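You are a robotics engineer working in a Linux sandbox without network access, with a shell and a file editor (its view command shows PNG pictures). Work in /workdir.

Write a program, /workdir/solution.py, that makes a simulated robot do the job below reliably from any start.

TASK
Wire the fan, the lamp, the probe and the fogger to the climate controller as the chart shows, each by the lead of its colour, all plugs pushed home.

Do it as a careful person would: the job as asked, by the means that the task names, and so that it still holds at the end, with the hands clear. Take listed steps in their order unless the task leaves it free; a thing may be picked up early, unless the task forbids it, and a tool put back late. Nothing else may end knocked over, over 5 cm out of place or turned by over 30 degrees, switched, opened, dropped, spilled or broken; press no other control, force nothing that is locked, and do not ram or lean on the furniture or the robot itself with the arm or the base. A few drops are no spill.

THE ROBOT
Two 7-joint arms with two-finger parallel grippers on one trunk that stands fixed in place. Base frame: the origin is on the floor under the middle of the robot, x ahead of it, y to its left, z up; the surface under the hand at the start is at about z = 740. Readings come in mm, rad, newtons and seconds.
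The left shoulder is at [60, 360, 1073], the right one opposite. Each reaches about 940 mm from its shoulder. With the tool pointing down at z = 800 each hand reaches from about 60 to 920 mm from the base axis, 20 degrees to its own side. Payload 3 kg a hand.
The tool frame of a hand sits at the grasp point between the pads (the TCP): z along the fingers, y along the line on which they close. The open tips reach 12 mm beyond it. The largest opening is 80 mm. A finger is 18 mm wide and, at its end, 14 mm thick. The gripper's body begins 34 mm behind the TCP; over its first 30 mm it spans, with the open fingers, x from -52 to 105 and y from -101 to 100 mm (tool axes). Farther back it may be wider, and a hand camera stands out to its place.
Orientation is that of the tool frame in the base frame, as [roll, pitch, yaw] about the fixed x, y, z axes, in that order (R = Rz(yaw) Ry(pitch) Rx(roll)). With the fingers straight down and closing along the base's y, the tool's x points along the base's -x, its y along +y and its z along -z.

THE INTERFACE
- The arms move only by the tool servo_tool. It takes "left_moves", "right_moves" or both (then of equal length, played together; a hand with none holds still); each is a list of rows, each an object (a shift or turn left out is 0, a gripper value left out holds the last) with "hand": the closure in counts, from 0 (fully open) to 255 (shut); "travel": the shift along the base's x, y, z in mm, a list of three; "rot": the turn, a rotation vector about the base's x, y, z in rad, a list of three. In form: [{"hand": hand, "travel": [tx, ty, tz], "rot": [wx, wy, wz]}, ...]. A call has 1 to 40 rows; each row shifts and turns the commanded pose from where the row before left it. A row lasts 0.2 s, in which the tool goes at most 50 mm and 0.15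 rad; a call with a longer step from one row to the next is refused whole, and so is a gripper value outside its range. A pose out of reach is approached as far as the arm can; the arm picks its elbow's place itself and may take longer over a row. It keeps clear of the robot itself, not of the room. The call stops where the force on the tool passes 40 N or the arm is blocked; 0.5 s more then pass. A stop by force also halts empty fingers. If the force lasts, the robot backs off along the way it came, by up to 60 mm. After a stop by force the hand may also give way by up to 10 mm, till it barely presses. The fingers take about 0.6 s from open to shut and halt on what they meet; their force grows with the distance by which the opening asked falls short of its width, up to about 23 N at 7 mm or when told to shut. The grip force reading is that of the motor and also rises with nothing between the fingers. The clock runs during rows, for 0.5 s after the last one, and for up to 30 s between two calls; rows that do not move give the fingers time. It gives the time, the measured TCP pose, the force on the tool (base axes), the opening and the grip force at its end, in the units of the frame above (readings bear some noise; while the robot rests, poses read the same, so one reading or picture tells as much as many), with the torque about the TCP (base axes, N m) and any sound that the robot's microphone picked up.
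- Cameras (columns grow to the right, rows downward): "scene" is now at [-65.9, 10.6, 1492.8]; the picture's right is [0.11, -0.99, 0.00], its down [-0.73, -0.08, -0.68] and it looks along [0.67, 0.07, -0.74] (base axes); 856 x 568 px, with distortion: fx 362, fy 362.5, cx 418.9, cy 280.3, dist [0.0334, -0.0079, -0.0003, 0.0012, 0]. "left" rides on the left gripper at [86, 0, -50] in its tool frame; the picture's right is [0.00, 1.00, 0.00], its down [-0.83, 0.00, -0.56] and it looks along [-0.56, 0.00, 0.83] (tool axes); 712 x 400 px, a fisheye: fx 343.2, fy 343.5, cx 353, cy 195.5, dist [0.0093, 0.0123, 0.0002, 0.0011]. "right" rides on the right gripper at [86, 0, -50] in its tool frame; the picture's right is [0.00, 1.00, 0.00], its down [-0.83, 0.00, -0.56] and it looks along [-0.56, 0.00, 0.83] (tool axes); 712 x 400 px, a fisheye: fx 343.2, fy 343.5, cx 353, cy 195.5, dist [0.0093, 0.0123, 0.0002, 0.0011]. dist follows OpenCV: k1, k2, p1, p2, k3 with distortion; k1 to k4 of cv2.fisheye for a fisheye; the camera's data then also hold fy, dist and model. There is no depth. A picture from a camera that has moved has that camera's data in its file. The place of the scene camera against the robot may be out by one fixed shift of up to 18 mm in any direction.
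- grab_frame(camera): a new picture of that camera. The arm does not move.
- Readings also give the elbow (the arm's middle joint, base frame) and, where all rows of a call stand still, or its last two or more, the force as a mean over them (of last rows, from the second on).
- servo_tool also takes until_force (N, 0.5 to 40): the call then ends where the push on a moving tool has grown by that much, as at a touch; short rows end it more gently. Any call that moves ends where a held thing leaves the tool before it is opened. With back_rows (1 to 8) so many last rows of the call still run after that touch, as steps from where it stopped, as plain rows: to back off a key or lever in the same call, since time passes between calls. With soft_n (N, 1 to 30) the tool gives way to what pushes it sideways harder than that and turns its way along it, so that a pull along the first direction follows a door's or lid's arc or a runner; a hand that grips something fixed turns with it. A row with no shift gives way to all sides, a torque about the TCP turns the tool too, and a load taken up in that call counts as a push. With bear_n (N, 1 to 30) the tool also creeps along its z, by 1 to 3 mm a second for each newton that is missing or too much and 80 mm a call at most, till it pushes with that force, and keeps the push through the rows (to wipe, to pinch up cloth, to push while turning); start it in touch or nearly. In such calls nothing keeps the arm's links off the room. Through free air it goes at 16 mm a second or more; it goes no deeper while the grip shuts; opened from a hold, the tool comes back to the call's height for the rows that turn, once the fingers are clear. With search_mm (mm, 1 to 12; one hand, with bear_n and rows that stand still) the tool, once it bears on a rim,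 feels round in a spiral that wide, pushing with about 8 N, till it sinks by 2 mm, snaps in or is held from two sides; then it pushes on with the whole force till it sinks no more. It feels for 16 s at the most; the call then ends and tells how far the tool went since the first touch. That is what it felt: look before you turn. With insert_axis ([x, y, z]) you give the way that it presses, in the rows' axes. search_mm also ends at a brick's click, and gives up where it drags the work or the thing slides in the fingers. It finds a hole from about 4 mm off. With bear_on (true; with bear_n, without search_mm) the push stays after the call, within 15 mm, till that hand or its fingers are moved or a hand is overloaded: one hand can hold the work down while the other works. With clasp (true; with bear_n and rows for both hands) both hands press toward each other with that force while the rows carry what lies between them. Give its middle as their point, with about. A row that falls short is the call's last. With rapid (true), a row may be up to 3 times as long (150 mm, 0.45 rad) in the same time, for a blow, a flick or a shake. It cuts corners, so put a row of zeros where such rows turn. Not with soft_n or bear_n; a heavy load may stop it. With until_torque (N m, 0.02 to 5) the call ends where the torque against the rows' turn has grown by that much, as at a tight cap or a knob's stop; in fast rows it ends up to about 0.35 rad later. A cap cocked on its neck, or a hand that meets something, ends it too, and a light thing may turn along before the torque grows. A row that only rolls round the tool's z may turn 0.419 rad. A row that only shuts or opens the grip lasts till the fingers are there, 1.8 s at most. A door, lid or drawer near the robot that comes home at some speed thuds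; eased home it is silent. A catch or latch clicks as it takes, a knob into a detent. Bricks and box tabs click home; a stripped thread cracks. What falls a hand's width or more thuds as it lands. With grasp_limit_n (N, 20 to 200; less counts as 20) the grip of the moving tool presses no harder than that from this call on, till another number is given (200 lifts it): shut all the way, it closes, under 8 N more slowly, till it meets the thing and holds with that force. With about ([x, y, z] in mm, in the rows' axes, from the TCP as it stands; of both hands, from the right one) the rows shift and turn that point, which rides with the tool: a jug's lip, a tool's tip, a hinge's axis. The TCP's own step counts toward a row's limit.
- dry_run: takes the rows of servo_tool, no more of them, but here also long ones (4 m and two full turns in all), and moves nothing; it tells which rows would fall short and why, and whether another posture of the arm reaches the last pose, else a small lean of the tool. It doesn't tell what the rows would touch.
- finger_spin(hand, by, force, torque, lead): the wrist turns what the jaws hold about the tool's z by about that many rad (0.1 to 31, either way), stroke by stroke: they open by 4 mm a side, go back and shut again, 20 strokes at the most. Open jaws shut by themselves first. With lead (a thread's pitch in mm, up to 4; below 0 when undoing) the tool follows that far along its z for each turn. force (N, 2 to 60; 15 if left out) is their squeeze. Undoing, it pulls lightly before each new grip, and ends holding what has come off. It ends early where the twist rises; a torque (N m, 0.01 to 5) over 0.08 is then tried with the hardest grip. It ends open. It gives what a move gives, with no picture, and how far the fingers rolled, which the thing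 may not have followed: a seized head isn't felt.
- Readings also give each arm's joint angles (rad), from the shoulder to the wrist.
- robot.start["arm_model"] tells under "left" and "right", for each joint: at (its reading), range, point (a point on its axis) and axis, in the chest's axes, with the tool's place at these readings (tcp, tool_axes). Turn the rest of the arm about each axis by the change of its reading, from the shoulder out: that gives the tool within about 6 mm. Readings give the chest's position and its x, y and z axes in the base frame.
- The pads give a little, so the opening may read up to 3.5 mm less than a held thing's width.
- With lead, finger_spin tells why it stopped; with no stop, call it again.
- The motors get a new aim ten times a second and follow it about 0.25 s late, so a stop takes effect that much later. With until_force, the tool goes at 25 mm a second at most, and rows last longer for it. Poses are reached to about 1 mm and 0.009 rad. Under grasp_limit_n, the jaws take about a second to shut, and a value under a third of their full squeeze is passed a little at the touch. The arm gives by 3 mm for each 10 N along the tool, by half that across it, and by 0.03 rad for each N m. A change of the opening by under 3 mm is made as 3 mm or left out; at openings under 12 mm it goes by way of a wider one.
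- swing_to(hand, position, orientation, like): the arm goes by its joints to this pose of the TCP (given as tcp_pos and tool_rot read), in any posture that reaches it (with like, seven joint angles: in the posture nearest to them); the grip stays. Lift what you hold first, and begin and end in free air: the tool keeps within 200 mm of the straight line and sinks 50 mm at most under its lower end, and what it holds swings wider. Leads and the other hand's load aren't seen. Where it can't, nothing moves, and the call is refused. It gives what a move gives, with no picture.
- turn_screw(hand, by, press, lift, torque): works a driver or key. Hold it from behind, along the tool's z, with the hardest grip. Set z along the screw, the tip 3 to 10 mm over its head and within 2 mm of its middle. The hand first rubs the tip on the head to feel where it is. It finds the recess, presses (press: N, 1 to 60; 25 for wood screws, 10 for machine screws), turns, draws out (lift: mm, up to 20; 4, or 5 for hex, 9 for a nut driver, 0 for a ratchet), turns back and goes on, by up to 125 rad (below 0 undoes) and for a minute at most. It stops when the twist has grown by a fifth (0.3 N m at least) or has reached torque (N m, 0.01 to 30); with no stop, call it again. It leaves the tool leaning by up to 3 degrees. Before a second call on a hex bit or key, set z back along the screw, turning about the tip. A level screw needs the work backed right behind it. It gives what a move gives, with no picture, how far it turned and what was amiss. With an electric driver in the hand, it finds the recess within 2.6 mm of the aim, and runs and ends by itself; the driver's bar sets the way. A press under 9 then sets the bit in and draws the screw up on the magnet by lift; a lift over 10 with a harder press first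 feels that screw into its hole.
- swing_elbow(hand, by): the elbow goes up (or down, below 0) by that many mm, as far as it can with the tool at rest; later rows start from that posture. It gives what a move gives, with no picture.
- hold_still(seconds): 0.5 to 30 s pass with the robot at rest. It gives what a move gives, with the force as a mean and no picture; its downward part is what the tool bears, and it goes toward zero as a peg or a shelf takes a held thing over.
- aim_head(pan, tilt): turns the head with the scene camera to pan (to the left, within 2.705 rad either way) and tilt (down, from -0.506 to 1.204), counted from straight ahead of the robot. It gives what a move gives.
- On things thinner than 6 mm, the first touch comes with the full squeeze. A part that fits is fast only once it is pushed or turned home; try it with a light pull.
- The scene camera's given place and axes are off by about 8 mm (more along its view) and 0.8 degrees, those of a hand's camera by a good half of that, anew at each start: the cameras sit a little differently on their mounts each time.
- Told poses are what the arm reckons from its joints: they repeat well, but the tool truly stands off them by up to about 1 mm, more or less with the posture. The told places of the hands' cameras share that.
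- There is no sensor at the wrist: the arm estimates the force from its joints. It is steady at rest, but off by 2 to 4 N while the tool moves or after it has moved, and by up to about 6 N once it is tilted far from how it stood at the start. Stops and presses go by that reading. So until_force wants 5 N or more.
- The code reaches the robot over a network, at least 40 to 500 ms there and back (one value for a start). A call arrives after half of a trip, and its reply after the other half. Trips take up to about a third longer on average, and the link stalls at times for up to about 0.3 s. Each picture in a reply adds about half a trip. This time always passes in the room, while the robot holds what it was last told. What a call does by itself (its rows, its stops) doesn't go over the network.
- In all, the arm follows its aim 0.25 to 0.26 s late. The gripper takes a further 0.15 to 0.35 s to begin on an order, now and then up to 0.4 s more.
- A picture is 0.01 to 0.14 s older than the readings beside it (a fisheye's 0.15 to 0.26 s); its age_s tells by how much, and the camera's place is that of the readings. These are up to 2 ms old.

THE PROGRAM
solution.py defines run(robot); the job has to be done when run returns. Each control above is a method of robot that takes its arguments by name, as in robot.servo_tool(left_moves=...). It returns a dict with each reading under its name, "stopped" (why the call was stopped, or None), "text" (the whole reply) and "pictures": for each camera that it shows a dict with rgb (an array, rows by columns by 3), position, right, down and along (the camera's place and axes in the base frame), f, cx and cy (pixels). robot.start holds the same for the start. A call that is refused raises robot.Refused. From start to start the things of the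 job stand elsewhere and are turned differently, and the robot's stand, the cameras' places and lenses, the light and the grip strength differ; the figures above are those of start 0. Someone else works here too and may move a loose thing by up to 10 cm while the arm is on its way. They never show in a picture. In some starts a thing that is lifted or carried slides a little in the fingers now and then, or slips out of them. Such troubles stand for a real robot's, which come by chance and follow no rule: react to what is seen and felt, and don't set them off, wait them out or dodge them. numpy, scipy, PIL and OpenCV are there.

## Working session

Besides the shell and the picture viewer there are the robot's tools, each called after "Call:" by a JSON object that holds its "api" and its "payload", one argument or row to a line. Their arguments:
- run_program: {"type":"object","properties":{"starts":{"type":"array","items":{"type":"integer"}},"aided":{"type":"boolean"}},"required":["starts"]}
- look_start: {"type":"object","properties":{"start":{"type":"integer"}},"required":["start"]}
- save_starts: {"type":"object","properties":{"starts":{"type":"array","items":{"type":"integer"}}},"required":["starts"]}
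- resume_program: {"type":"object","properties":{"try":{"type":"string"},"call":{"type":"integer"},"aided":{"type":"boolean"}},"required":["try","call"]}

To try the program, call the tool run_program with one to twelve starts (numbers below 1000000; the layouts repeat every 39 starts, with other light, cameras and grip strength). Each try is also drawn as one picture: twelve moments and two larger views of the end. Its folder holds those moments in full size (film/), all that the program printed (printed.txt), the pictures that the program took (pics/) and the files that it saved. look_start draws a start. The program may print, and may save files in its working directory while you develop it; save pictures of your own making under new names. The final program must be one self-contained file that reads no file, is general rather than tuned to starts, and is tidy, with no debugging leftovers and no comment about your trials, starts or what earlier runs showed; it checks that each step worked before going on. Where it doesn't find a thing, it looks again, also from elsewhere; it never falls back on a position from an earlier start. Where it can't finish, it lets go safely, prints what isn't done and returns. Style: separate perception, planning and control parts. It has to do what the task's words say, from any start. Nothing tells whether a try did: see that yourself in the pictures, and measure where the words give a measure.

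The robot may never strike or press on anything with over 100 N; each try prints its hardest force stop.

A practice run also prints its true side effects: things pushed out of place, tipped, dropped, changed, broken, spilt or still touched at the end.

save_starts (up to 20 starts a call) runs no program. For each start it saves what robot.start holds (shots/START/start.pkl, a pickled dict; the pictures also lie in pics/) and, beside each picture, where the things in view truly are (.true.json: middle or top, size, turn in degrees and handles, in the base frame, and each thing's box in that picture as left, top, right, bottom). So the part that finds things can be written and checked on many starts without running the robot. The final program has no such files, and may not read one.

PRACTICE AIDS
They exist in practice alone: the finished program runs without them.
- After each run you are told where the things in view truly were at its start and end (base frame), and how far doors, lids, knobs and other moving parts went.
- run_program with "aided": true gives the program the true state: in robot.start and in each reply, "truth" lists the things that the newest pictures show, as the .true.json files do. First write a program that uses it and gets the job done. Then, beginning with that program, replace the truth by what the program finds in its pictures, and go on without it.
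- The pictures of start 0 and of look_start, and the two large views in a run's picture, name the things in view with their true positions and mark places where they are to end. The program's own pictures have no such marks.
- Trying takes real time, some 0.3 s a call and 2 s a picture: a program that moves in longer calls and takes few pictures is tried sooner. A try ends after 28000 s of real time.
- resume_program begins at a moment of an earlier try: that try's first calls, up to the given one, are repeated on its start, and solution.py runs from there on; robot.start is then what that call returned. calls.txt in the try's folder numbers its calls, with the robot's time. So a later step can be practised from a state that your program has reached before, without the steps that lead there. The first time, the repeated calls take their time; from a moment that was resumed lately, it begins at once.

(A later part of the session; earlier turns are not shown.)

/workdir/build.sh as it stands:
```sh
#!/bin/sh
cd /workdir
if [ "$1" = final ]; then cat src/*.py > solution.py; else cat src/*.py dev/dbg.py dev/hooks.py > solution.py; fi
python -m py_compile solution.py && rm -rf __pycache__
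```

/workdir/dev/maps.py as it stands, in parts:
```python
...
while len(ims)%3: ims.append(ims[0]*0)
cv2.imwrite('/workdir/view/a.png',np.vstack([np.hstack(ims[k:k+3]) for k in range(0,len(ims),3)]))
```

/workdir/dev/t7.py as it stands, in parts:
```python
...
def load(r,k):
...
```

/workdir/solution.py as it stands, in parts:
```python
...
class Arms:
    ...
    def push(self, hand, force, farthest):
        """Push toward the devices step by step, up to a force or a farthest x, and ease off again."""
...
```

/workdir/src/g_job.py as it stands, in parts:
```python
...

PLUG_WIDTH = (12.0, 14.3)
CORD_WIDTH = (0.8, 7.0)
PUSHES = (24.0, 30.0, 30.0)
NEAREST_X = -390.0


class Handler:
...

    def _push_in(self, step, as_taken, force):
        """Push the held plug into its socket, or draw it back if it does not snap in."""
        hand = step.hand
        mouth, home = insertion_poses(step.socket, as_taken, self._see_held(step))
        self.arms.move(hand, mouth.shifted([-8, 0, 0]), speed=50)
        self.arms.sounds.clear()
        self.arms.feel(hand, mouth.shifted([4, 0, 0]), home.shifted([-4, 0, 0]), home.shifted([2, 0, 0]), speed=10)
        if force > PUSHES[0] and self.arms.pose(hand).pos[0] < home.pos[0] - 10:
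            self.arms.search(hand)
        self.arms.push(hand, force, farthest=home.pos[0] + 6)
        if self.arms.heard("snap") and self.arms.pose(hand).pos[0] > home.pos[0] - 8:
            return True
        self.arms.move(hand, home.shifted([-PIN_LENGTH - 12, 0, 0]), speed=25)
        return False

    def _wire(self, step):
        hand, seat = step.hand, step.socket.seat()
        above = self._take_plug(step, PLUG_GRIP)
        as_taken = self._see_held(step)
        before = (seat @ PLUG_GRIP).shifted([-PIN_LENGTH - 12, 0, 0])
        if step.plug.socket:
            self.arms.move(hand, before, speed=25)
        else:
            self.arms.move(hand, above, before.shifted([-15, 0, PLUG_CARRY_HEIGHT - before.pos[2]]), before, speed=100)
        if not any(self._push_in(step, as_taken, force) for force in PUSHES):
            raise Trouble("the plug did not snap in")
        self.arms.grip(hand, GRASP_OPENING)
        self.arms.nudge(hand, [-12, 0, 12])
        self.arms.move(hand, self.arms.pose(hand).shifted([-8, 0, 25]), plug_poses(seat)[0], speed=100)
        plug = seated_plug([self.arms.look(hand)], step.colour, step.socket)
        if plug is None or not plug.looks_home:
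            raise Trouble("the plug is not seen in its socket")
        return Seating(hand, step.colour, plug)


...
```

```bash
cd /workdir && python - <<'EOF'
def sub(path, old, new):
    s=open(path).read(); assert s.count(old)==1,(path,old,s.count(old)); open(path,'w').write(s.replace(old,new))
g='src/g_job.py'
sub(g,'''PLUG_WIDTH = (12.0, 14.3)
CORD_WIDTH = (0.8, 7.0)
PUSHES = (24.0, 30.0, 30.0)
NEAREST_X = -390.0
''','''# The fingers' openings on a plug and on a cord.
PLUG_WIDTH = (12.0, 14.3)
CORD_WIDTH = (0.8, 7.0)
# Forces on a plug, in N.
PUSH, HARDER_PUSH = 24.0, 30.0
# How near to the robot a lead may be stretched out.
NEAREST_X = -390.0
''')
sub(g,'''    def _push_in(self, step, as_taken, force):
        """Push the held plug into its socket, or draw it back if it does not snap in."""
''','''    def _push_in(self, step, as_taken, retry):
        """Push the held plug in, or draw it back if it does not snap. A retry feels for the hole and pushes harder."""
''')
sub(g,'if force > PUSHES[0] and self','if retry and self')
sub(g,'self.arms.push(hand, force, farthest','self.arms.push(hand, HARDER_PUSH if retry else PUSH, farthest')
sub(g,'self._push_in(step, as_taken, force) for force in PUSHES)','self._push_in(step, as_taken, retry) for retry in (False, True, True))')
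EOF
./build.sh final; awk 'length>120 {print FILENAME": "FNR": "length}' solution.py; grep -nE "truth|open\(|pickle|start [0-9]|PUSHES" solution.py; grep -n "^#" solution.py | grep -v -- "-----" | cut -c1-150; wc -l solution.py; rm -rf src_v4; cp -r src src_v4; md5sum solution.py
```

```text
31:# The parts.
41:# The gripper.
53:# Geometry
128:# Perception: cameras and colours
234:# Perception: sockets, labels and the chart
460:# Perception: plugs and cords
807:# Planning: reach
865:# Planning: grasps and the order of the work
868:# A plug is wired with the hand tipped forward, so that the hand stays clear of the devices.
871:# To be moved, it is taken so high that the fingertips pass over cords.
882:# A lead that is lowered by its middle comes to lie like this, about the point between its plugs.
888:# The cord of a wired plug hangs over the table up to here.
891:# Plugs lie best this far before their sockets, and no farther than this.
1287:# Control: arms and cameras
1290:# How far a hand may go to the other side while the other is parked, and to its own.
1427:# Control: looking round
1430:# Stations of the left hand as (x, y, z, heading, tilt in degrees); the right hand's mirror them.
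1431:# The first ones and the parking place are in the base frame.
1557:# Control: handling plugs and cords
1560:# The fingers' openings on a plug and on a cord.
1563:# Forces on a plug, in N.
1565:# How near to the robot a lead may be stretched out.
1693:# The job
1740 solution.py
6e59e21130c36fd9e61b73c080458d2f  solution.py
```

Call:
{"api": "run_program", "payload": {
  "starts": [101,102,103,117]
}}

```text
start 101: the program ran to its end; ended at 802 s after 472 calls; force stops 0; side effects: none; picture: runs/034_start101/film.png
truly, at the start (base frame, mm): blue lead middle [431.0, -206.0, 743.0]; blue plug middle [545.0, -138.0, 747.0], turned -86.0 degrees; blue plug middle [553.0, -257.0, 747.0], turned -86.0 degrees; yellow lead middle [530.0, 55.0, 744.0]; yellow plug middle [660.0, 82.0, 747.0], turned -105.0 degrees; yellow plug middle [628.0, -34.0, 747.0], turned -105.0 degrees; green lead middle [518.0, 280.0, 743.0]; green plug middle [640.0, 336.0, 747.0], turned -92.0 degrees; green plug middle [636.0, 216.0, 747.0], turned -92.0 degrees; red lead middle [493.0, -24.0, 743.0]; red plug middle [612.0, 33.0, 747.0], turned -91.0 degrees; red plug middle [609.0, -87.0, 747.0], turned -91.0 degrees
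truly, at the end (base frame, mm): blue lead middle [604.0, 157.0, 755.0]; blue plug middle [721.0, 215.0, 772.0], turned -90.0 degrees; blue plug middle [721.0, 106.0, 772.0], turned -90.0 degrees; yellow lead middle [619.0, 193.0, 754.0]; yellow plug middle [721.0, 325.0, 772.0], turned -90.0 degrees; yellow plug middle [721.0, 62.0, 772.0], turned -90.0 degrees; green lead middle [618.0, -115.0, 757.0]; green plug middle [723.0, 18.0, 772.0], turned -90.0 degrees; green plug middle [723.0, -245.0, 772.0], turned -90.0 degrees; red lead middle [605.0, -83.0, 752.0]; red plug middle [721.0, -26.0, 771.0], turned -90.0 degrees; red plug middle [721.0, -135.0, 772.0], turned -90.0 degrees
All four leads are wired.

start 102: the program ran to its end; ended at 769 s after 465 calls; force stops 0; side effects: none; picture: runs/034_start102/film.png
truly, at the start (base frame, mm): blue lead middle [507.0, -172.0, 743.0]; blue plug middle [635.0, -138.0, 747.0], turned -102.0 degrees; blue plug middle [609.0, -255.0, 747.0], turned -102.0 degrees; yellow lead middle [565.0, 14.0, 744.0]; yellow plug middle [672.0, 82.0, 747.0], turned -85.0 degrees; yellow plug middle [694.0, -36.0, 747.0], turned -88.0 degrees; green lead middle [579.0, 298.0, 743.0]; green plug middle [708.0, 337.0, 747.0], turned -100.0 degrees; green plug middle [687.0, 218.0, 747.0], turned -100.0 degrees; red lead middle [616.0, -53.0, 743.0]; red plug middle [736.0, 1.0, 747.0], turned -93.0 degrees; red plug middle [731.0, -119.0, 747.0], turned -93.0 degrees
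truly, at the end (base frame, mm): blue lead middle [654.0, 160.0, 754.0]; blue plug middle [771.0, 215.0, 772.0], turned -90.0 degrees; blue plug middle [771.0, 106.0, 771.0], turned -90.0 degrees; yellow lead middle [669.0, 193.0, 753.0]; yellow plug middle [771.0, 325.0, 772.0], turned -90.0 degrees; yellow plug middle [771.0, 62.0, 772.0], turned -90.0 degrees; green lead middle [668.0, -114.0, 758.0]; green plug middle [773.0, 18.0, 772.0], turned -90.0 degrees; green plug middle [773.0, -245.0, 772.0], turned -90.0 degrees; red lead middle [655.0, -83.0, 753.0]; red plug middle [771.0, -26.0, 772.0], turned -90.0 degrees; red plug middle [771.0, -135.0, 772.0], turned -90.0 degrees
All four leads are wired.

start 103: the program ran to its end; ended at 976 s after 515 calls; force stops 0; side effects: none; picture: runs/034_start103/film.png
truly, at the start (base frame, mm): blue lead middle [506.0, -283.0, 743.0]; blue plug middle [565.0, -164.0, 747.0], turned -53.0 degrees; blue plug middle [637.0, -260.0, 747.0], turned -53.0 degrees; yellow lead middle [580.0, 199.0, 743.0]; yellow plug middle [712.0, 186.0, 747.0], turned -123.0 degrees; yellow plug middle [647.0, 85.0, 747.0], turned -123.0 degrees; green lead middle [469.0, 267.0, 744.0]; green plug middle [575.0, 349.0, 747.0], turned -79.0 degrees; green plug middle [598.0, 231.0, 747.0], turned -79.0 degrees; red lead middle [510.0, -82.0, 743.0]; red plug middle [590.0, 24.0, 747.0], turned -64.0 degrees; red plug middle [642.0, -85.0, 747.0], turned -64.0 degrees
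truly, at the end (base frame, mm): blue lead middle [604.0, 163.0, 755.0]; blue plug middle [721.0, 215.0, 772.0], turned -90.0 degrees; blue plug middle [721.0, 106.0, 772.0], turned -90.0 degrees; yellow lead middle [619.0, 194.0, 754.0]; yellow plug middle [721.0, 325.0, 772.0], turned -90.0 degrees; yellow plug middle [721.0, 62.0, 772.0], turned -90.0 degrees; green lead middle [618.0, -114.0, 758.0]; green plug middle [723.0, 18.0, 772.0], turned -90.0 degrees; green plug middle [723.0, -245.0, 772.0], turned -90.0 degrees; red lead middle [604.0, -83.0, 753.0]; red plug middle [721.0, -26.0, 772.0], turned -90.0 degrees; red plug middle [721.0, -135.0, 772.0], turned -90.0 degrees
All four leads are wired.

start 117: the program ran to its end; ended at 954 s after 491 calls; force stops 0; side effects: none; picture: runs/034_start117/film.png
truly, at the start (base frame, mm): blue lead middle [503.0, -96.0, 744.0]; blue plug middle [626.0, -50.0, 747.0], turned -97.0 degrees; blue plug middle [614.0, -170.0, 747.0], turned -96.0 degrees; yellow lead middle [529.0, 120.0, 744.0]; yellow plug middle [639.0, 193.0, 747.0], turned -81.0 degrees; yellow plug middle [653.0, 73.0, 747.0], turned -84.0 degrees; green lead middle [608.0, 219.0, 743.0]; green plug middle [731.0, 270.0, 747.0], turned -94.0 degrees; green plug middle [724.0, 151.0, 747.0], turned -94.0 degrees; red lead middle [579.0, -31.0, 743.0]; red plug middle [703.0, 18.0, 747.0], turned -91.0 degrees; red plug middle [690.0, -101.0, 747.0], turned -96.0 degrees
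truly, at the end (base frame, mm): blue lead middle [604.0, 163.0, 754.0]; blue plug middle [721.0, 215.0, 772.0], turned -90.0 degrees; blue plug middle [721.0, 106.0, 772.0], turned -90.0 degrees; yellow lead middle [619.0, 193.0, 754.0]; yellow plug middle [721.0, 325.0, 772.0], turned -90.0 degrees; yellow plug middle [721.0, 62.0, 772.0], turned -90.0 degrees; green lead middle [618.0, -115.0, 757.0]; green plug middle [723.0, 18.0, 772.0], turned -90.0 degrees; green plug middle [723.0, -245.0, 772.0], turned -90.0 degrees; red lead middle [605.0, -82.0, 753.0]; red plug middle [721.0, -26.0, 772.0], turned -92.0 degrees; red plug middle [721.0, -135.0, 772.0], turned -90.0 degrees
All four leads are wired.
```

Call:
{"api": "run_program", "payload": {
  "starts": [26,27,28,29,30,31,32,33,34,35,36,37]
}}

```text
start 26: the program ran to its end; ended at 831 s after 508 calls; force stops 0; side effects: none; picture: runs/035_start26/film.png
truly, at the start (base frame, mm): blue lead middle [576.0, -246.0, 743.0]; blue plug middle [707.0, -227.0, 747.0], turned -109.0 degrees; blue plug middle [669.0, -341.0, 747.0], turned -109.0 degrees; yellow lead middle [513.0, -1.0, 744.0]; yellow plug middle [587.0, 117.0, 747.0], turned -56.0 degrees; yellow plug middle [637.0, 8.0, 747.0], turned -55.0 degrees; green lead middle [500.0, 235.0, 743.0]; green plug middle [618.0, 299.0, 747.0], turned -88.0 degrees; green plug middle [622.0, 179.0, 747.0], turned -88.0 degrees; red lead middle [585.0, 9.0, 743.0]; red plug middle [705.0, 65.0, 747.0], turned -92.0 degrees; red plug middle [700.0, -55.0, 747.0], turned -92.0 degrees; stock orchid middle [886.0, -534.0, 858.0], turned -70.0 degrees
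truly, at the end (base frame, mm): blue lead middle [604.0, 113.0, 755.0]; blue plug middle [721.0, 165.0, 772.0], turned -90.0 degrees; blue plug middle [721.0, 56.0, 772.0], turned -90.0 degrees; yellow lead middle [619.0, 144.0, 754.0]; yellow plug middle [721.0, 275.0, 772.0], turned -90.0 degrees; yellow plug middle [721.0, 12.0, 772.0], turned -90.0 degrees; green lead middle [618.0, -165.0, 758.0]; green plug middle [723.0, -32.0, 772.0], turned -90.0 degrees; green plug middle [723.0, -295.0, 772.0], turned -90.0 degrees; red lead middle [605.0, -129.0, 753.0]; red plug middle [720.0, -77.0, 772.0], turned -88.0 degrees; red plug middle [721.0, -185.0, 772.0], turned -90.0 degrees
All four leads are wired.

start 27: the program ran to its end; ended at 909 s after 448 calls; force stops 0; side effects: none; picture: runs/035_start27/film.png
truly, at the start (base frame, mm): blue lead middle [571.0, -255.0, 743.0]; blue plug middle [693.0, -204.0, 747.0], turned -94.0 degrees; blue plug middle [684.0, -324.0, 747.0], turned -94.0 degrees; yellow lead middle [487.0, -66.0, 745.0]; yellow plug middle [587.0, 1.0, 749.0], turned -87.0 degrees; yellow plug middle [620.0, -98.0, 747.0], turned -82.0 degrees; green lead middle [582.0, 88.0, 743.0]; green plug middle [659.0, 197.0, 747.0], turned -61.0 degrees; green plug middle [717.0, 92.0, 747.0], turned -61.0 degrees; red lead middle [525.0, -59.0, 743.0]; red plug middle [651.0, -41.0, 747.0], turned -114.0 degrees; red plug middle [618.0, -159.0, 747.0], turned -108.0 degrees
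truly, at the end (base frame, mm): blue lead middle [604.0, 113.0, 755.0]; blue plug middle [721.0, 165.0, 772.0], turned -90.0 degrees; blue plug middle [721.0, 56.0, 772.0], turned -90.0 degrees; yellow lead middle [619.0, 144.0, 753.0]; yellow plug middle [721.0, 275.0, 772.0], turned -90.0 degrees; yellow plug middle [721.0, 12.0, 772.0], turned -90.0 degrees; green lead middle [618.0, -164.0, 757.0]; green plug middle [723.0, -32.0, 772.0], turned -90.0 degrees; green plug middle [723.0, -295.0, 772.0], turned -90.0 degrees; red lead middle [605.0, -133.0, 753.0]; red plug middle [721.0, -76.0, 772.0], turned -90.0 degrees; red plug middle [721.0, -185.0, 772.0], turned -90.0 degrees
All four leads are wired.

start 28: the program ran to its end; ended at 1141 s after 517 calls; force stops 0; side effects: none; picture: runs/035_start28/film.png
truly, at the start (base frame, mm): blue lead middle [539.0, -121.0, 743.0]; blue plug middle [646.0, -35.0, 747.0], turned -79.0 degrees; blue plug middle [661.0, -158.0, 747.0], turned -79.0 degrees; yellow lead middle [579.0, 197.0, 743.0]; yellow plug middle [711.0, 188.0, 747.0], turned -121.0 degrees; yellow plug middle [650.0, 85.0, 747.0], turned -121.0 degrees; green lead middle [582.0, 392.0, 743.0]; green plug middle [715.0, 409.0, 747.0], turned -110.0 degrees; green plug middle [675.0, 296.0, 747.0], turned -110.0 degrees; red lead middle [548.0, 20.0, 744.0]; red plug middle [697.0, 36.0, 747.0], turned -110.0 degrees; red plug middle [610.0, -93.0, 747.0], turned -114.0 degrees
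truly, at the end (base frame, mm): blue lead middle [604.0, 156.0, 754.0]; blue plug middle [721.0, 215.0, 772.0], turned -90.0 degrees; blue plug middle [721.0, 106.0, 772.0], turned -90.0 degrees; yellow lead middle [619.0, 193.0, 753.0]; yellow plug middle [721.0, 325.0, 772.0], turned -90.0 degrees; yellow plug middle [721.0, 62.0, 772.0], turned -90.0 degrees; green lead middle [618.0, -114.0, 758.0]; green plug middle [723.0, 18.0, 772.0], turned -90.0 degrees; green plug middle [723.0, -245.0, 772.0], turned -90.0 degrees; red lead middle [604.0, -82.0, 753.0]; red plug middle [721.0, -26.0, 772.0], turned -90.0 degrees; red plug middle [721.0, -135.0, 772.0], turned -90.0 degrees
All four leads are wired.

start 29: the program ran to its end; ended at 746 s after 469 calls; force stops 0; side effects: none; picture: runs/035_start29/film.png
truly, at the start (base frame, mm): blue lead middle [480.0, -240.0, 743.0]; blue plug middle [612.0, -229.0, 747.0], turned -112.0 degrees; blue plug middle [567.0, -340.0, 747.0], turned -112.0 degrees; yellow lead middle [512.0, -49.0, 744.0]; yellow plug middle [612.0, 37.0, 747.0], turned -77.0 degrees; yellow plug middle [640.0, -80.0, 747.0], turned -77.0 degrees; green lead middle [473.0, 318.0, 743.0]; green plug middle [604.0, 290.0, 747.0], turned -129.0 degrees; green plug middle [529.0, 196.0, 747.0], turned -129.0 degrees; red lead middle [595.0, -105.0, 743.0]; red plug middle [688.0, -11.0, 747.0], turned -72.0 degrees; red plug middle [725.0, -125.0, 747.0], turned -72.0 degrees
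truly, at the end (base frame, mm): blue lead middle [604.0, 114.0, 755.0]; blue plug middle [721.0, 165.0, 772.0], turned -90.0 degrees; blue plug middle [721.0, 56.0, 772.0], turned -90.0 degrees; yellow lead middle [619.0, 144.0, 754.0]; yellow plug middle [721.0, 275.0, 772.0], turned -90.0 degrees; yellow plug middle [720.0, 11.0, 772.0], turned -89.0 degrees; green lead middle [618.0, -165.0, 758.0]; green plug middle [723.0, -32.0, 772.0], turned -90.0 degrees; green plug middle [723.0, -295.0, 772.0], turned -90.0 degrees; red lead middle [605.0, -128.0, 753.0]; red plug middle [721.0, -76.0, 772.0], turned -90.0 degrees; red plug middle [721.0, -185.0, 772.0], turned -90.0 degrees
All four leads are wired.

start 30: the program ran to its end; ended at 798 s after 487 calls; force stops 0; side effects: none; picture: runs/035_start30/film.png
truly, at the start (base frame, mm): blue lead middle [485.0, -49.0, 744.0]; blue plug middle [594.0, 19.0, 747.0], turned -88.0 degrees; blue plug middle [612.0, -103.0, 747.0], turned -88.0 degrees; yellow lead middle [546.0, 197.0, 744.0]; yellow plug middle [671.0, 210.0, 747.0], turned -109.0 degrees; yellow plug middle [641.0, 95.0, 747.0], turned -116.0 degrees; green lead middle [613.0, 438.0, 743.0]; green plug middle [745.0, 464.0, 747.0], turned -106.0 degrees; green plug middle [713.0, 348.0, 747.0], turned -106.0 degrees; red lead middle [550.0, 66.0, 743.0]; red plug middle [651.0, 146.0, 747.0], turned -88.0 degrees; red plug middle [679.0, 16.0, 747.0], turned -78.0 degrees
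truly, at the end (base frame, mm): blue lead middle [654.0, 214.0, 754.0]; blue plug middle [771.0, 265.0, 772.0], turned -90.0 degrees; blue plug middle [771.0, 156.0, 772.0], turned -90.0 degrees; yellow lead middle [669.0, 244.0, 754.0]; yellow plug middle [771.0, 375.0, 772.0], turned -90.0 degrees; yellow plug middle [771.0, 112.0, 772.0], turned -90.0 degrees; green lead middle [668.0, -62.0, 757.0]; green plug middle [773.0, 68.0, 772.0], turned -90.0 degrees; green plug middle [773.0, -195.0, 772.0], turned -90.0 degrees; red lead middle [655.0, -41.0, 753.0]; red plug middle [771.0, 24.0, 772.0], turned -90.0 degrees; red plug middle [771.0, -85.0, 772.0], turned -90.0 degrees
All four leads are wired.

start 31: the program ran to its end; ended at 1038 s after 549 calls; force stops 0; side effects: none; picture: runs/035_start31/film.png
truly, at the start (base frame, mm): blue lead middle [568.0, -193.0, 743.0]; blue plug middle [639.0, -82.0, 747.0], turned -60.0 degrees; blue plug middle [700.0, -186.0, 747.0], turned -60.0 degrees; yellow lead middle [621.0, 330.0, 744.0]; yellow plug middle [738.0, 377.0, 747.0], turned -90.0 degrees; yellow plug middle [737.0, 257.0, 747.0], turned -90.0 degrees; green lead middle [533.0, 324.0, 743.0]; green plug middle [659.0, 370.0, 747.0], turned -97.0 degrees; green plug middle [645.0, 251.0, 747.0], turned -97.0 degrees; red lead middle [524.0, 85.0, 743.0]; red plug middle [590.0, 199.0, 747.0], turned -57.0 degrees; red plug middle [655.0, 98.0, 747.0], turned -57.0 degrees
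truly, at the end (base frame, mm): blue lead middle [604.0, 263.0, 755.0]; blue plug middle [721.0, 315.0, 772.0], turned -90.0 degrees; blue plug middle [721.0, 206.0, 772.0], turned -90.0 degrees; yellow lead middle [620.0, 299.0, 754.0]; yellow plug middle [721.0, 425.0, 772.0], turned -90.0 degrees; yellow plug middle [721.0, 162.0, 772.0], turned -90.0 degrees; green lead middle [618.0, -13.0, 758.0]; green plug middle [723.0, 118.0, 772.0], turned -90.0 degrees; green plug middle [723.0, -145.0, 772.0], turned -90.0 degrees; red lead middle [605.0, 21.0, 753.0]; red plug middle [721.0, 74.0, 772.0], turned -90.0 degrees; red plug middle [721.0, -35.0, 772.0], turned -90.0 degrees
red lead: its plug has come loose in the device socket FOG
All four leads are wired.

start 32: the program ran to its end; ended at 843 s after 466 calls; force stops 0; side effects: none; picture: runs/035_start32/film.png
truly, at the start (base frame, mm): blue lead middle [510.0, -133.0, 743.0]; blue plug middle [596.0, -33.0, 747.0], turned -67.0 degrees; blue plug middle [641.0, -144.0, 747.0], turned -68.0 degrees; yellow lead middle [619.0, 166.0, 743.0]; yellow plug middle [719.0, 248.0, 747.0], turned -84.0 degrees; yellow plug middle [749.0, 130.0, 747.0], turned -79.0 degrees; green lead middle [600.0, 275.0, 744.0]; green plug middle [725.0, 329.0, 747.0], turned -93.0 degrees; green plug middle [715.0, 209.0, 747.0], turned -91.0 degrees; red lead middle [595.0, 2.0, 743.0]; red plug middle [705.0, 75.0, 747.0], turned -83.0 degrees; red plug middle [719.0, -44.0, 747.0], turned -83.0 degrees
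truly, at the end (base frame, mm): blue lead middle [654.0, 213.0, 755.0]; blue plug middle [771.0, 265.0, 772.0], turned -90.0 degrees; blue plug middle [771.0, 156.0, 772.0], turned -90.0 degrees; yellow lead middle [669.0, 243.0, 754.0]; yellow plug middle [771.0, 375.0, 772.0], turned -90.0 degrees; yellow plug middle [771.0, 112.0, 772.0], turned -90.0 degrees; green lead middle [668.0, -65.0, 758.0]; green plug middle [773.0, 68.0, 772.0], turned -90.0 degrees; green plug middle [773.0, -195.0, 772.0], turned -90.0 degrees; red lead middle [655.0, -32.0, 753.0]; red plug middle [771.0, 24.0, 772.0], turned -90.0 degrees; red plug middle [771.0, -85.0, 772.0], turned -90.0 degrees
All four leads are wired.

start 33: the program ran to its end; ended at 916 s after 513 calls; force stops 0; side effects: none; picture: runs/035_start33/film.png
truly, at the start (base frame, mm): blue lead middle [574.0, -227.0, 743.0]; blue plug middle [687.0, -159.0, 747.0], turned -86.0 degrees; blue plug middle [695.0, -279.0, 747.0], turned -86.0 degrees; yellow lead middle [524.0, 135.0, 744.0]; yellow plug middle [640.0, 199.0, 747.0], turned -88.0 degrees; yellow plug middle [644.0, 79.0, 747.0], turned -89.0 degrees; green lead middle [511.0, 377.0, 743.0]; green plug middle [644.0, 357.0, 747.0], turned -125.0 degrees; green plug middle [574.0, 259.0, 747.0], turned -125.0 degrees; red lead middle [559.0, 75.0, 743.0]; red plug middle [682.0, 123.0, 747.0], turned -95.0 degrees; red plug middle [671.0, 4.0, 747.0], turned -95.0 degrees
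truly, at the end (base frame, mm): blue lead middle [604.0, 163.0, 753.0]; blue plug middle [721.0, 215.0, 772.0], turned -90.0 degrees; blue plug middle [721.0, 106.0, 772.0], turned -90.0 degrees; yellow lead middle [618.0, 195.0, 758.0]; yellow plug middle [721.0, 325.0, 772.0], turned -90.0 degrees; yellow plug middle [721.0, 62.0, 772.0], turned -90.0 degrees; green lead middle [618.0, -114.0, 758.0]; green plug middle [723.0, 18.0, 772.0], turned -90.0 degrees; green plug middle [723.0, -245.0, 772.0], turned -90.0 degrees; red lead middle [605.0, -80.0, 753.0]; red plug middle [721.0, -26.0, 772.0], turned -90.0 degrees; red plug middle [721.0, -135.0, 772.0], turned -90.0 degrees
All four leads are wired.

start 34: the program ran to its end; ended at 760 s after 468 calls; force stops 0; side effects: none; picture: runs/035_start34/film.png
truly, at the start (base frame, mm): blue lead middle [612.0, -185.0, 743.0]; blue plug middle [727.0, -119.0, 747.0], turned -87.0 degrees; blue plug middle [733.0, -239.0, 747.0], turned -87.0 degrees; yellow lead middle [534.0, 97.0, 744.0]; yellow plug middle [655.0, 139.0, 747.0], turned -94.0 degrees; yellow plug middle [646.0, 21.0, 747.0], turned -100.0 degrees; green lead middle [533.0, 400.0, 743.0]; green plug middle [667.0, 408.0, 747.0], turned -113.0 degrees; green plug middle [620.0, 298.0, 747.0], turned -113.0 degrees; red lead middle [594.0, 3.0, 743.0]; red plug middle [719.0, 46.0, 747.0], turned -98.0 degrees; red plug middle [702.0, -73.0, 747.0], turned -98.0 degrees
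truly, at the end (base frame, mm): blue lead middle [654.0, 214.0, 755.0]; blue plug middle [771.0, 265.0, 772.0], turned -90.0 degrees; blue plug middle [771.0, 156.0, 772.0], turned -90.0 degrees; yellow lead middle [669.0, 244.0, 754.0]; yellow plug middle [771.0, 375.0, 772.0], turned -90.0 degrees; yellow plug middle [771.0, 112.0, 772.0], turned -90.0 degrees; green lead middle [668.0, -63.0, 757.0]; green plug middle [773.0, 68.0, 772.0], turned -90.0 degrees; green plug middle [773.0, -195.0, 772.0], turned -90.0 degrees; red lead middle [656.0, -41.0, 753.0]; red plug middle [771.0, 24.0, 772.0], turned -90.0 degrees; red plug middle [771.0, -85.0, 772.0], turned -90.0 degrees
All four leads are wired.

start 35: the program ran to its end; ended at 1091 s after 633 calls; force stops 0; side effects: none; picture: runs/035_start35/film.png
truly, at the start (base frame, mm): blue lead middle [528.0, -103.0, 743.0]; blue plug middle [611.0, 0.0, 747.0], turned -66.0 degrees; blue plug middle [660.0, -109.0, 747.0], turned -66.0 degrees; yellow lead middle [574.0, 8.0, 744.0]; yellow plug middle [645.0, 120.0, 747.0], turned -59.0 degrees; yellow plug middle [706.0, 16.0, 747.0], turned -59.0 degrees; green lead middle [589.0, 288.0, 743.0]; green plug middle [677.0, 389.0, 747.0], turned -68.0 degrees; green plug middle [722.0, 277.0, 747.0], turned -68.0 degrees; red lead middle [644.0, -13.0, 744.0]; red plug middle [729.0, 88.0, 747.0], turned -67.0 degrees; red plug middle [776.0, -22.0, 747.0], turned -67.0 degrees
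truly, at the end (base frame, mm): blue lead middle [654.0, 213.0, 755.0]; blue plug middle [771.0, 265.0, 772.0], turned -90.0 degrees; blue plug middle [771.0, 156.0, 772.0], turned -90.0 degrees; yellow lead middle [669.0, 243.0, 754.0]; yellow plug middle [771.0, 375.0, 772.0], turned -90.0 degrees; yellow plug middle [771.0, 112.0, 772.0], turned -90.0 degrees; green lead middle [669.0, -64.0, 754.0]; green plug middle [773.0, 68.0, 772.0], turned -90.0 degrees; green plug middle [773.0, -195.0, 772.0], turned -90.0 degrees; red lead middle [654.0, -30.0, 755.0]; red plug middle [771.0, 24.0, 772.0], turned -90.0 degrees; red plug middle [771.0, -85.0, 772.0], turned -90.0 degrees
red lead: its plug has come loose in the device socket FOG
All four leads are wired.

start 36: the program ran to its end; ended at 828 s after 470 calls; force stops 0; side effects: none; picture: runs/035_start36/film.png
truly, at the start (base frame, mm): blue lead middle [612.0, -144.0, 743.0]; blue plug middle [719.0, -66.0, 747.0], turned -81.0 degrees; blue plug middle [738.0, -185.0, 747.0], turned -81.0 degrees; yellow lead middle [571.0, 179.0, 743.0]; yellow plug middle [699.0, 209.0, 747.0], turned -103.0 degrees; yellow plug middle [671.0, 92.0, 747.0], turned -103.0 degrees; green lead middle [530.0, 203.0, 744.0]; green plug middle [636.0, 272.0, 747.0], turned -91.0 degrees; green plug middle [661.0, 155.0, 747.0], turned -83.0 degrees; red lead middle [576.0, 5.0, 743.0]; red plug middle [706.0, -18.0, 747.0], turned -127.0 degrees; red plug middle [634.0, -114.0, 747.0], turned -127.0 degrees
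truly, at the end (base frame, mm): blue lead middle [604.0, 163.0, 755.0]; blue plug middle [721.0, 215.0, 772.0], turned -90.0 degrees; blue plug middle [721.0, 106.0, 772.0], turned -90.0 degrees; yellow lead middle [619.0, 195.0, 754.0]; yellow plug middle [721.0, 325.0, 772.0], turned -90.0 degrees; yellow plug middle [721.0, 62.0, 772.0], turned -92.0 degrees; green lead middle [619.0, -114.0, 754.0]; green plug middle [723.0, 18.0, 772.0], turned -90.0 degrees; green plug middle [723.0, -245.0, 772.0], turned -90.0 degrees; red lead middle [604.0, -83.0, 755.0]; red plug middle [721.0, -26.0, 772.0], turned -90.0 degrees; red plug middle [721.0, -135.0, 772.0], turned -90.0 degrees
All four leads are wired.

start 37: the program ran to its end; ended at 915 s after 546 calls; force stops 0; side effects: none; picture: runs/035_start37/film.png
truly, at the start (base frame, mm): blue lead middle [532.0, -234.0, 743.0]; blue plug middle [640.0, -157.0, 747.0], turned -82.0 degrees; blue plug middle [658.0, -276.0, 747.0], turned -82.0 degrees; yellow lead middle [585.0, 113.0, 744.0]; yellow plug middle [692.0, 193.0, 747.0], turned -80.0 degrees; yellow plug middle [711.0, 74.0, 747.0], turned -81.0 degrees; green lead middle [565.0, 180.0, 743.0]; green plug middle [687.0, 234.0, 747.0], turned -93.0 degrees; green plug middle [682.0, 114.0, 747.0], turned -93.0 degrees; red lead middle [671.0, -137.0, 743.0]; red plug middle [783.0, -68.0, 747.0], turned -87.0 degrees; red plug middle [793.0, -187.0, 747.0], turned -85.0 degrees; stock orchid middle [886.0, -484.0, 858.0], turned -70.0 degrees
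truly, at the end (base frame, mm): blue lead middle [604.0, 164.0, 754.0]; blue plug middle [721.0, 215.0, 772.0], turned -90.0 degrees; blue plug middle [721.0, 106.0, 772.0], turned -90.0 degrees; yellow lead middle [619.0, 194.0, 753.0]; yellow plug middle [720.0, 325.0, 771.0], turned -90.0 degrees; yellow plug middle [721.0, 62.0, 772.0], turned -90.0 degrees; green lead middle [618.0, -115.0, 757.0]; green plug middle [723.0, 18.0, 772.0], turned -90.0 degrees; green plug middle [723.0, -245.0, 772.0], turned -90.0 degrees; red lead middle [604.0, -82.0, 753.0]; red plug middle [721.0, -26.0, 772.0], turned -90.0 degrees; red plug middle [721.0, -135.0, 772.0], turned -90.0 degrees
All four leads are wired.
```

```bash
cd /workdir && ls runs/035_start31 runs/035_start31/film | head -40; ls runs/035_start31/pics | tail -4; tail -3 runs/035_start31/calls.txt; python - <<'EOF'
import cv2,numpy as np,glob
ims=[]
for s in range(26,38):
    f=sorted(glob.glob(f'/workdir/runs/035_start{s}/film/*.png'))
    f=[x for x in f if 'scene' in x] or f
    im=cv2.imread(f[-1]); 
    if s==26: print(f[-3:],im.shape)
    c=im[60:330,270:630]; c=cv2.resize(c,None,fx=1.4,fy=1.4,interpolation=cv2.INTER_CUBIC); cv2.putText(c,str(s),(5,25),0,.9,(255,255,255),2); ims.append(c)
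cv2.imwrite('/workdir/view/a.png',np.vstack([np.hstack(ims[i:i+4]) for i in (0,4,8)]))
EOF
```

```text
runs/035_start31:
calls.txt
film
film.png
pics
printed.txt
solution.py

runs/035_start31/film:
00_0s.png
01_36s.png
02_74s.png
03_115s.png
04_163s.png
05_241s.png
06_347s.png
07_482s.png
08_664s.png
09_777s.png
10_912s.png
11_1038s.png
597_right.json
597_right.png
603_right.json
603_right.png
547 1031.5 s grab_frame
548 1034.2 s servo_tool
549 1037.8 s servo_tool
['/workdir/runs/035_start26/film/09_661s.png', '/workdir/runs/035_start26/film/10_735s.png', '/workdir/runs/035_start26/film/11_831s.png'] (400, 640, 3)
```

View /workdir/view/a.png

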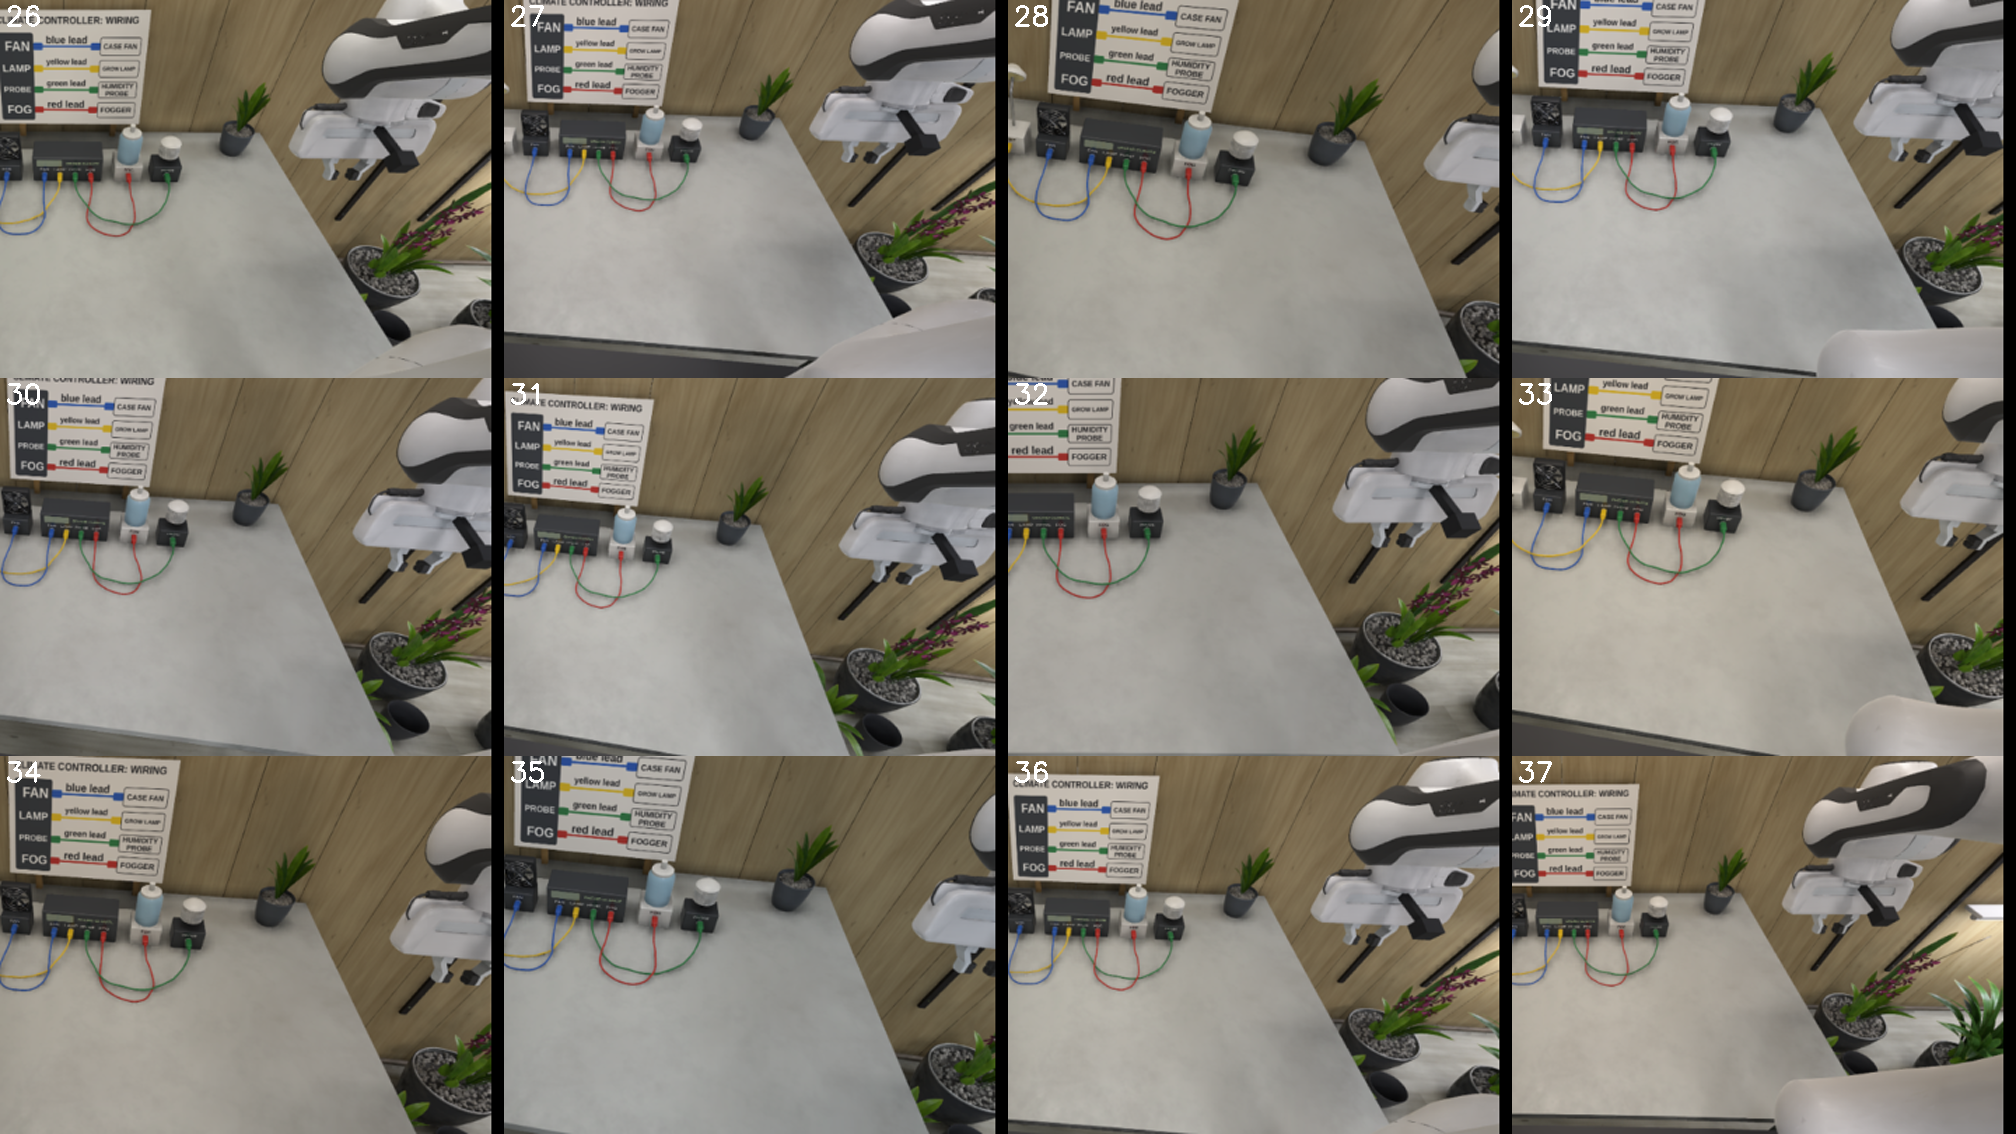

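```bash
cd /workdir && python - <<'EOF'
import cv2,numpy as np,glob,json
ims=[]
for s in range(26,38):
    im=cv2.imread(sorted(glob.glob(f'/workdir/runs/035_start{s}/film/*.png'))[-1])
    c=im[40:260,110:420]; c=cv2.resize(c,None,fx=1.4,fy=1.4,interpolation=cv2.INTER_CUBIC); cv2.putText(c,str(s),(5,25),0,.9,(255,255,255),2); ims.append(c)
cv2.imwrite('/workdir/view/a.png',np.vstack([np.hstack(ims[i:i+4]) for i in (0,4,8)]))
rows=[]
for s,seat in ((31,(721,-35,772)),(35,(771,-85,772))):
    row=[]
    for f in sorted(glob.glob(f'/workdir/runs/035_start{s}/pics/*_right.json')):
        d=json.load(open(f)); p=np.array(d['position'])
        if np.linalg.norm(p-(np.array(seat)+[-126,0,120]))<12:
            R=np.array([d['right'],d['down'],d['along']]); l=R@(np.array(seat)-p); r=np.hypot(*l[:2]); a=np.arctan2(r,l[2])
            u,v=(l[:2]/r*a*d['f']+[d['cx'],d['cy']]).astype(int)
            c=cv2.imread(f[:-4]+'png')[v-45:v+45,u-35:u+35]; c=cv2.resize(c,None,fx=5,fy=5,interpolation=cv2.INTER_CUBIC)
            cv2.putText(c,f'{s} {f.split("/")[-1][:3]}',(5,25),0,.8,(255,255,0),2); row.append(c); print(s,f.split('/')[-1],p.round(1))
    rows.append(row)
n=max(map(len,rows))
cv2.imwrite('/workdir/view/b.png',np.vstack([np.hstack(r+[r[0]*0]*(n-len(r))) for r in rows]))
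EOF
```

```text
31 076_right.json [595.  -34.4 892.4]
31 474_right.json [593.9 -34.8 892.5]
31 524_right.json [595.6 -35.5 892.1]
31 546_right.json [594.2 -33.4 893.6]
31 603_right.json [594.7 -35.1 892.7]
35 390_right.json [645.3 -85.7 892.8]
35 582_right.json [645.7 -86.3 892.3]
35 607_right.json [644.7 -87.6 891.5]
35 628_right.json [644.4 -86.1 893.7]
35 685_right.json [645.5 -86.3 892.6]
```

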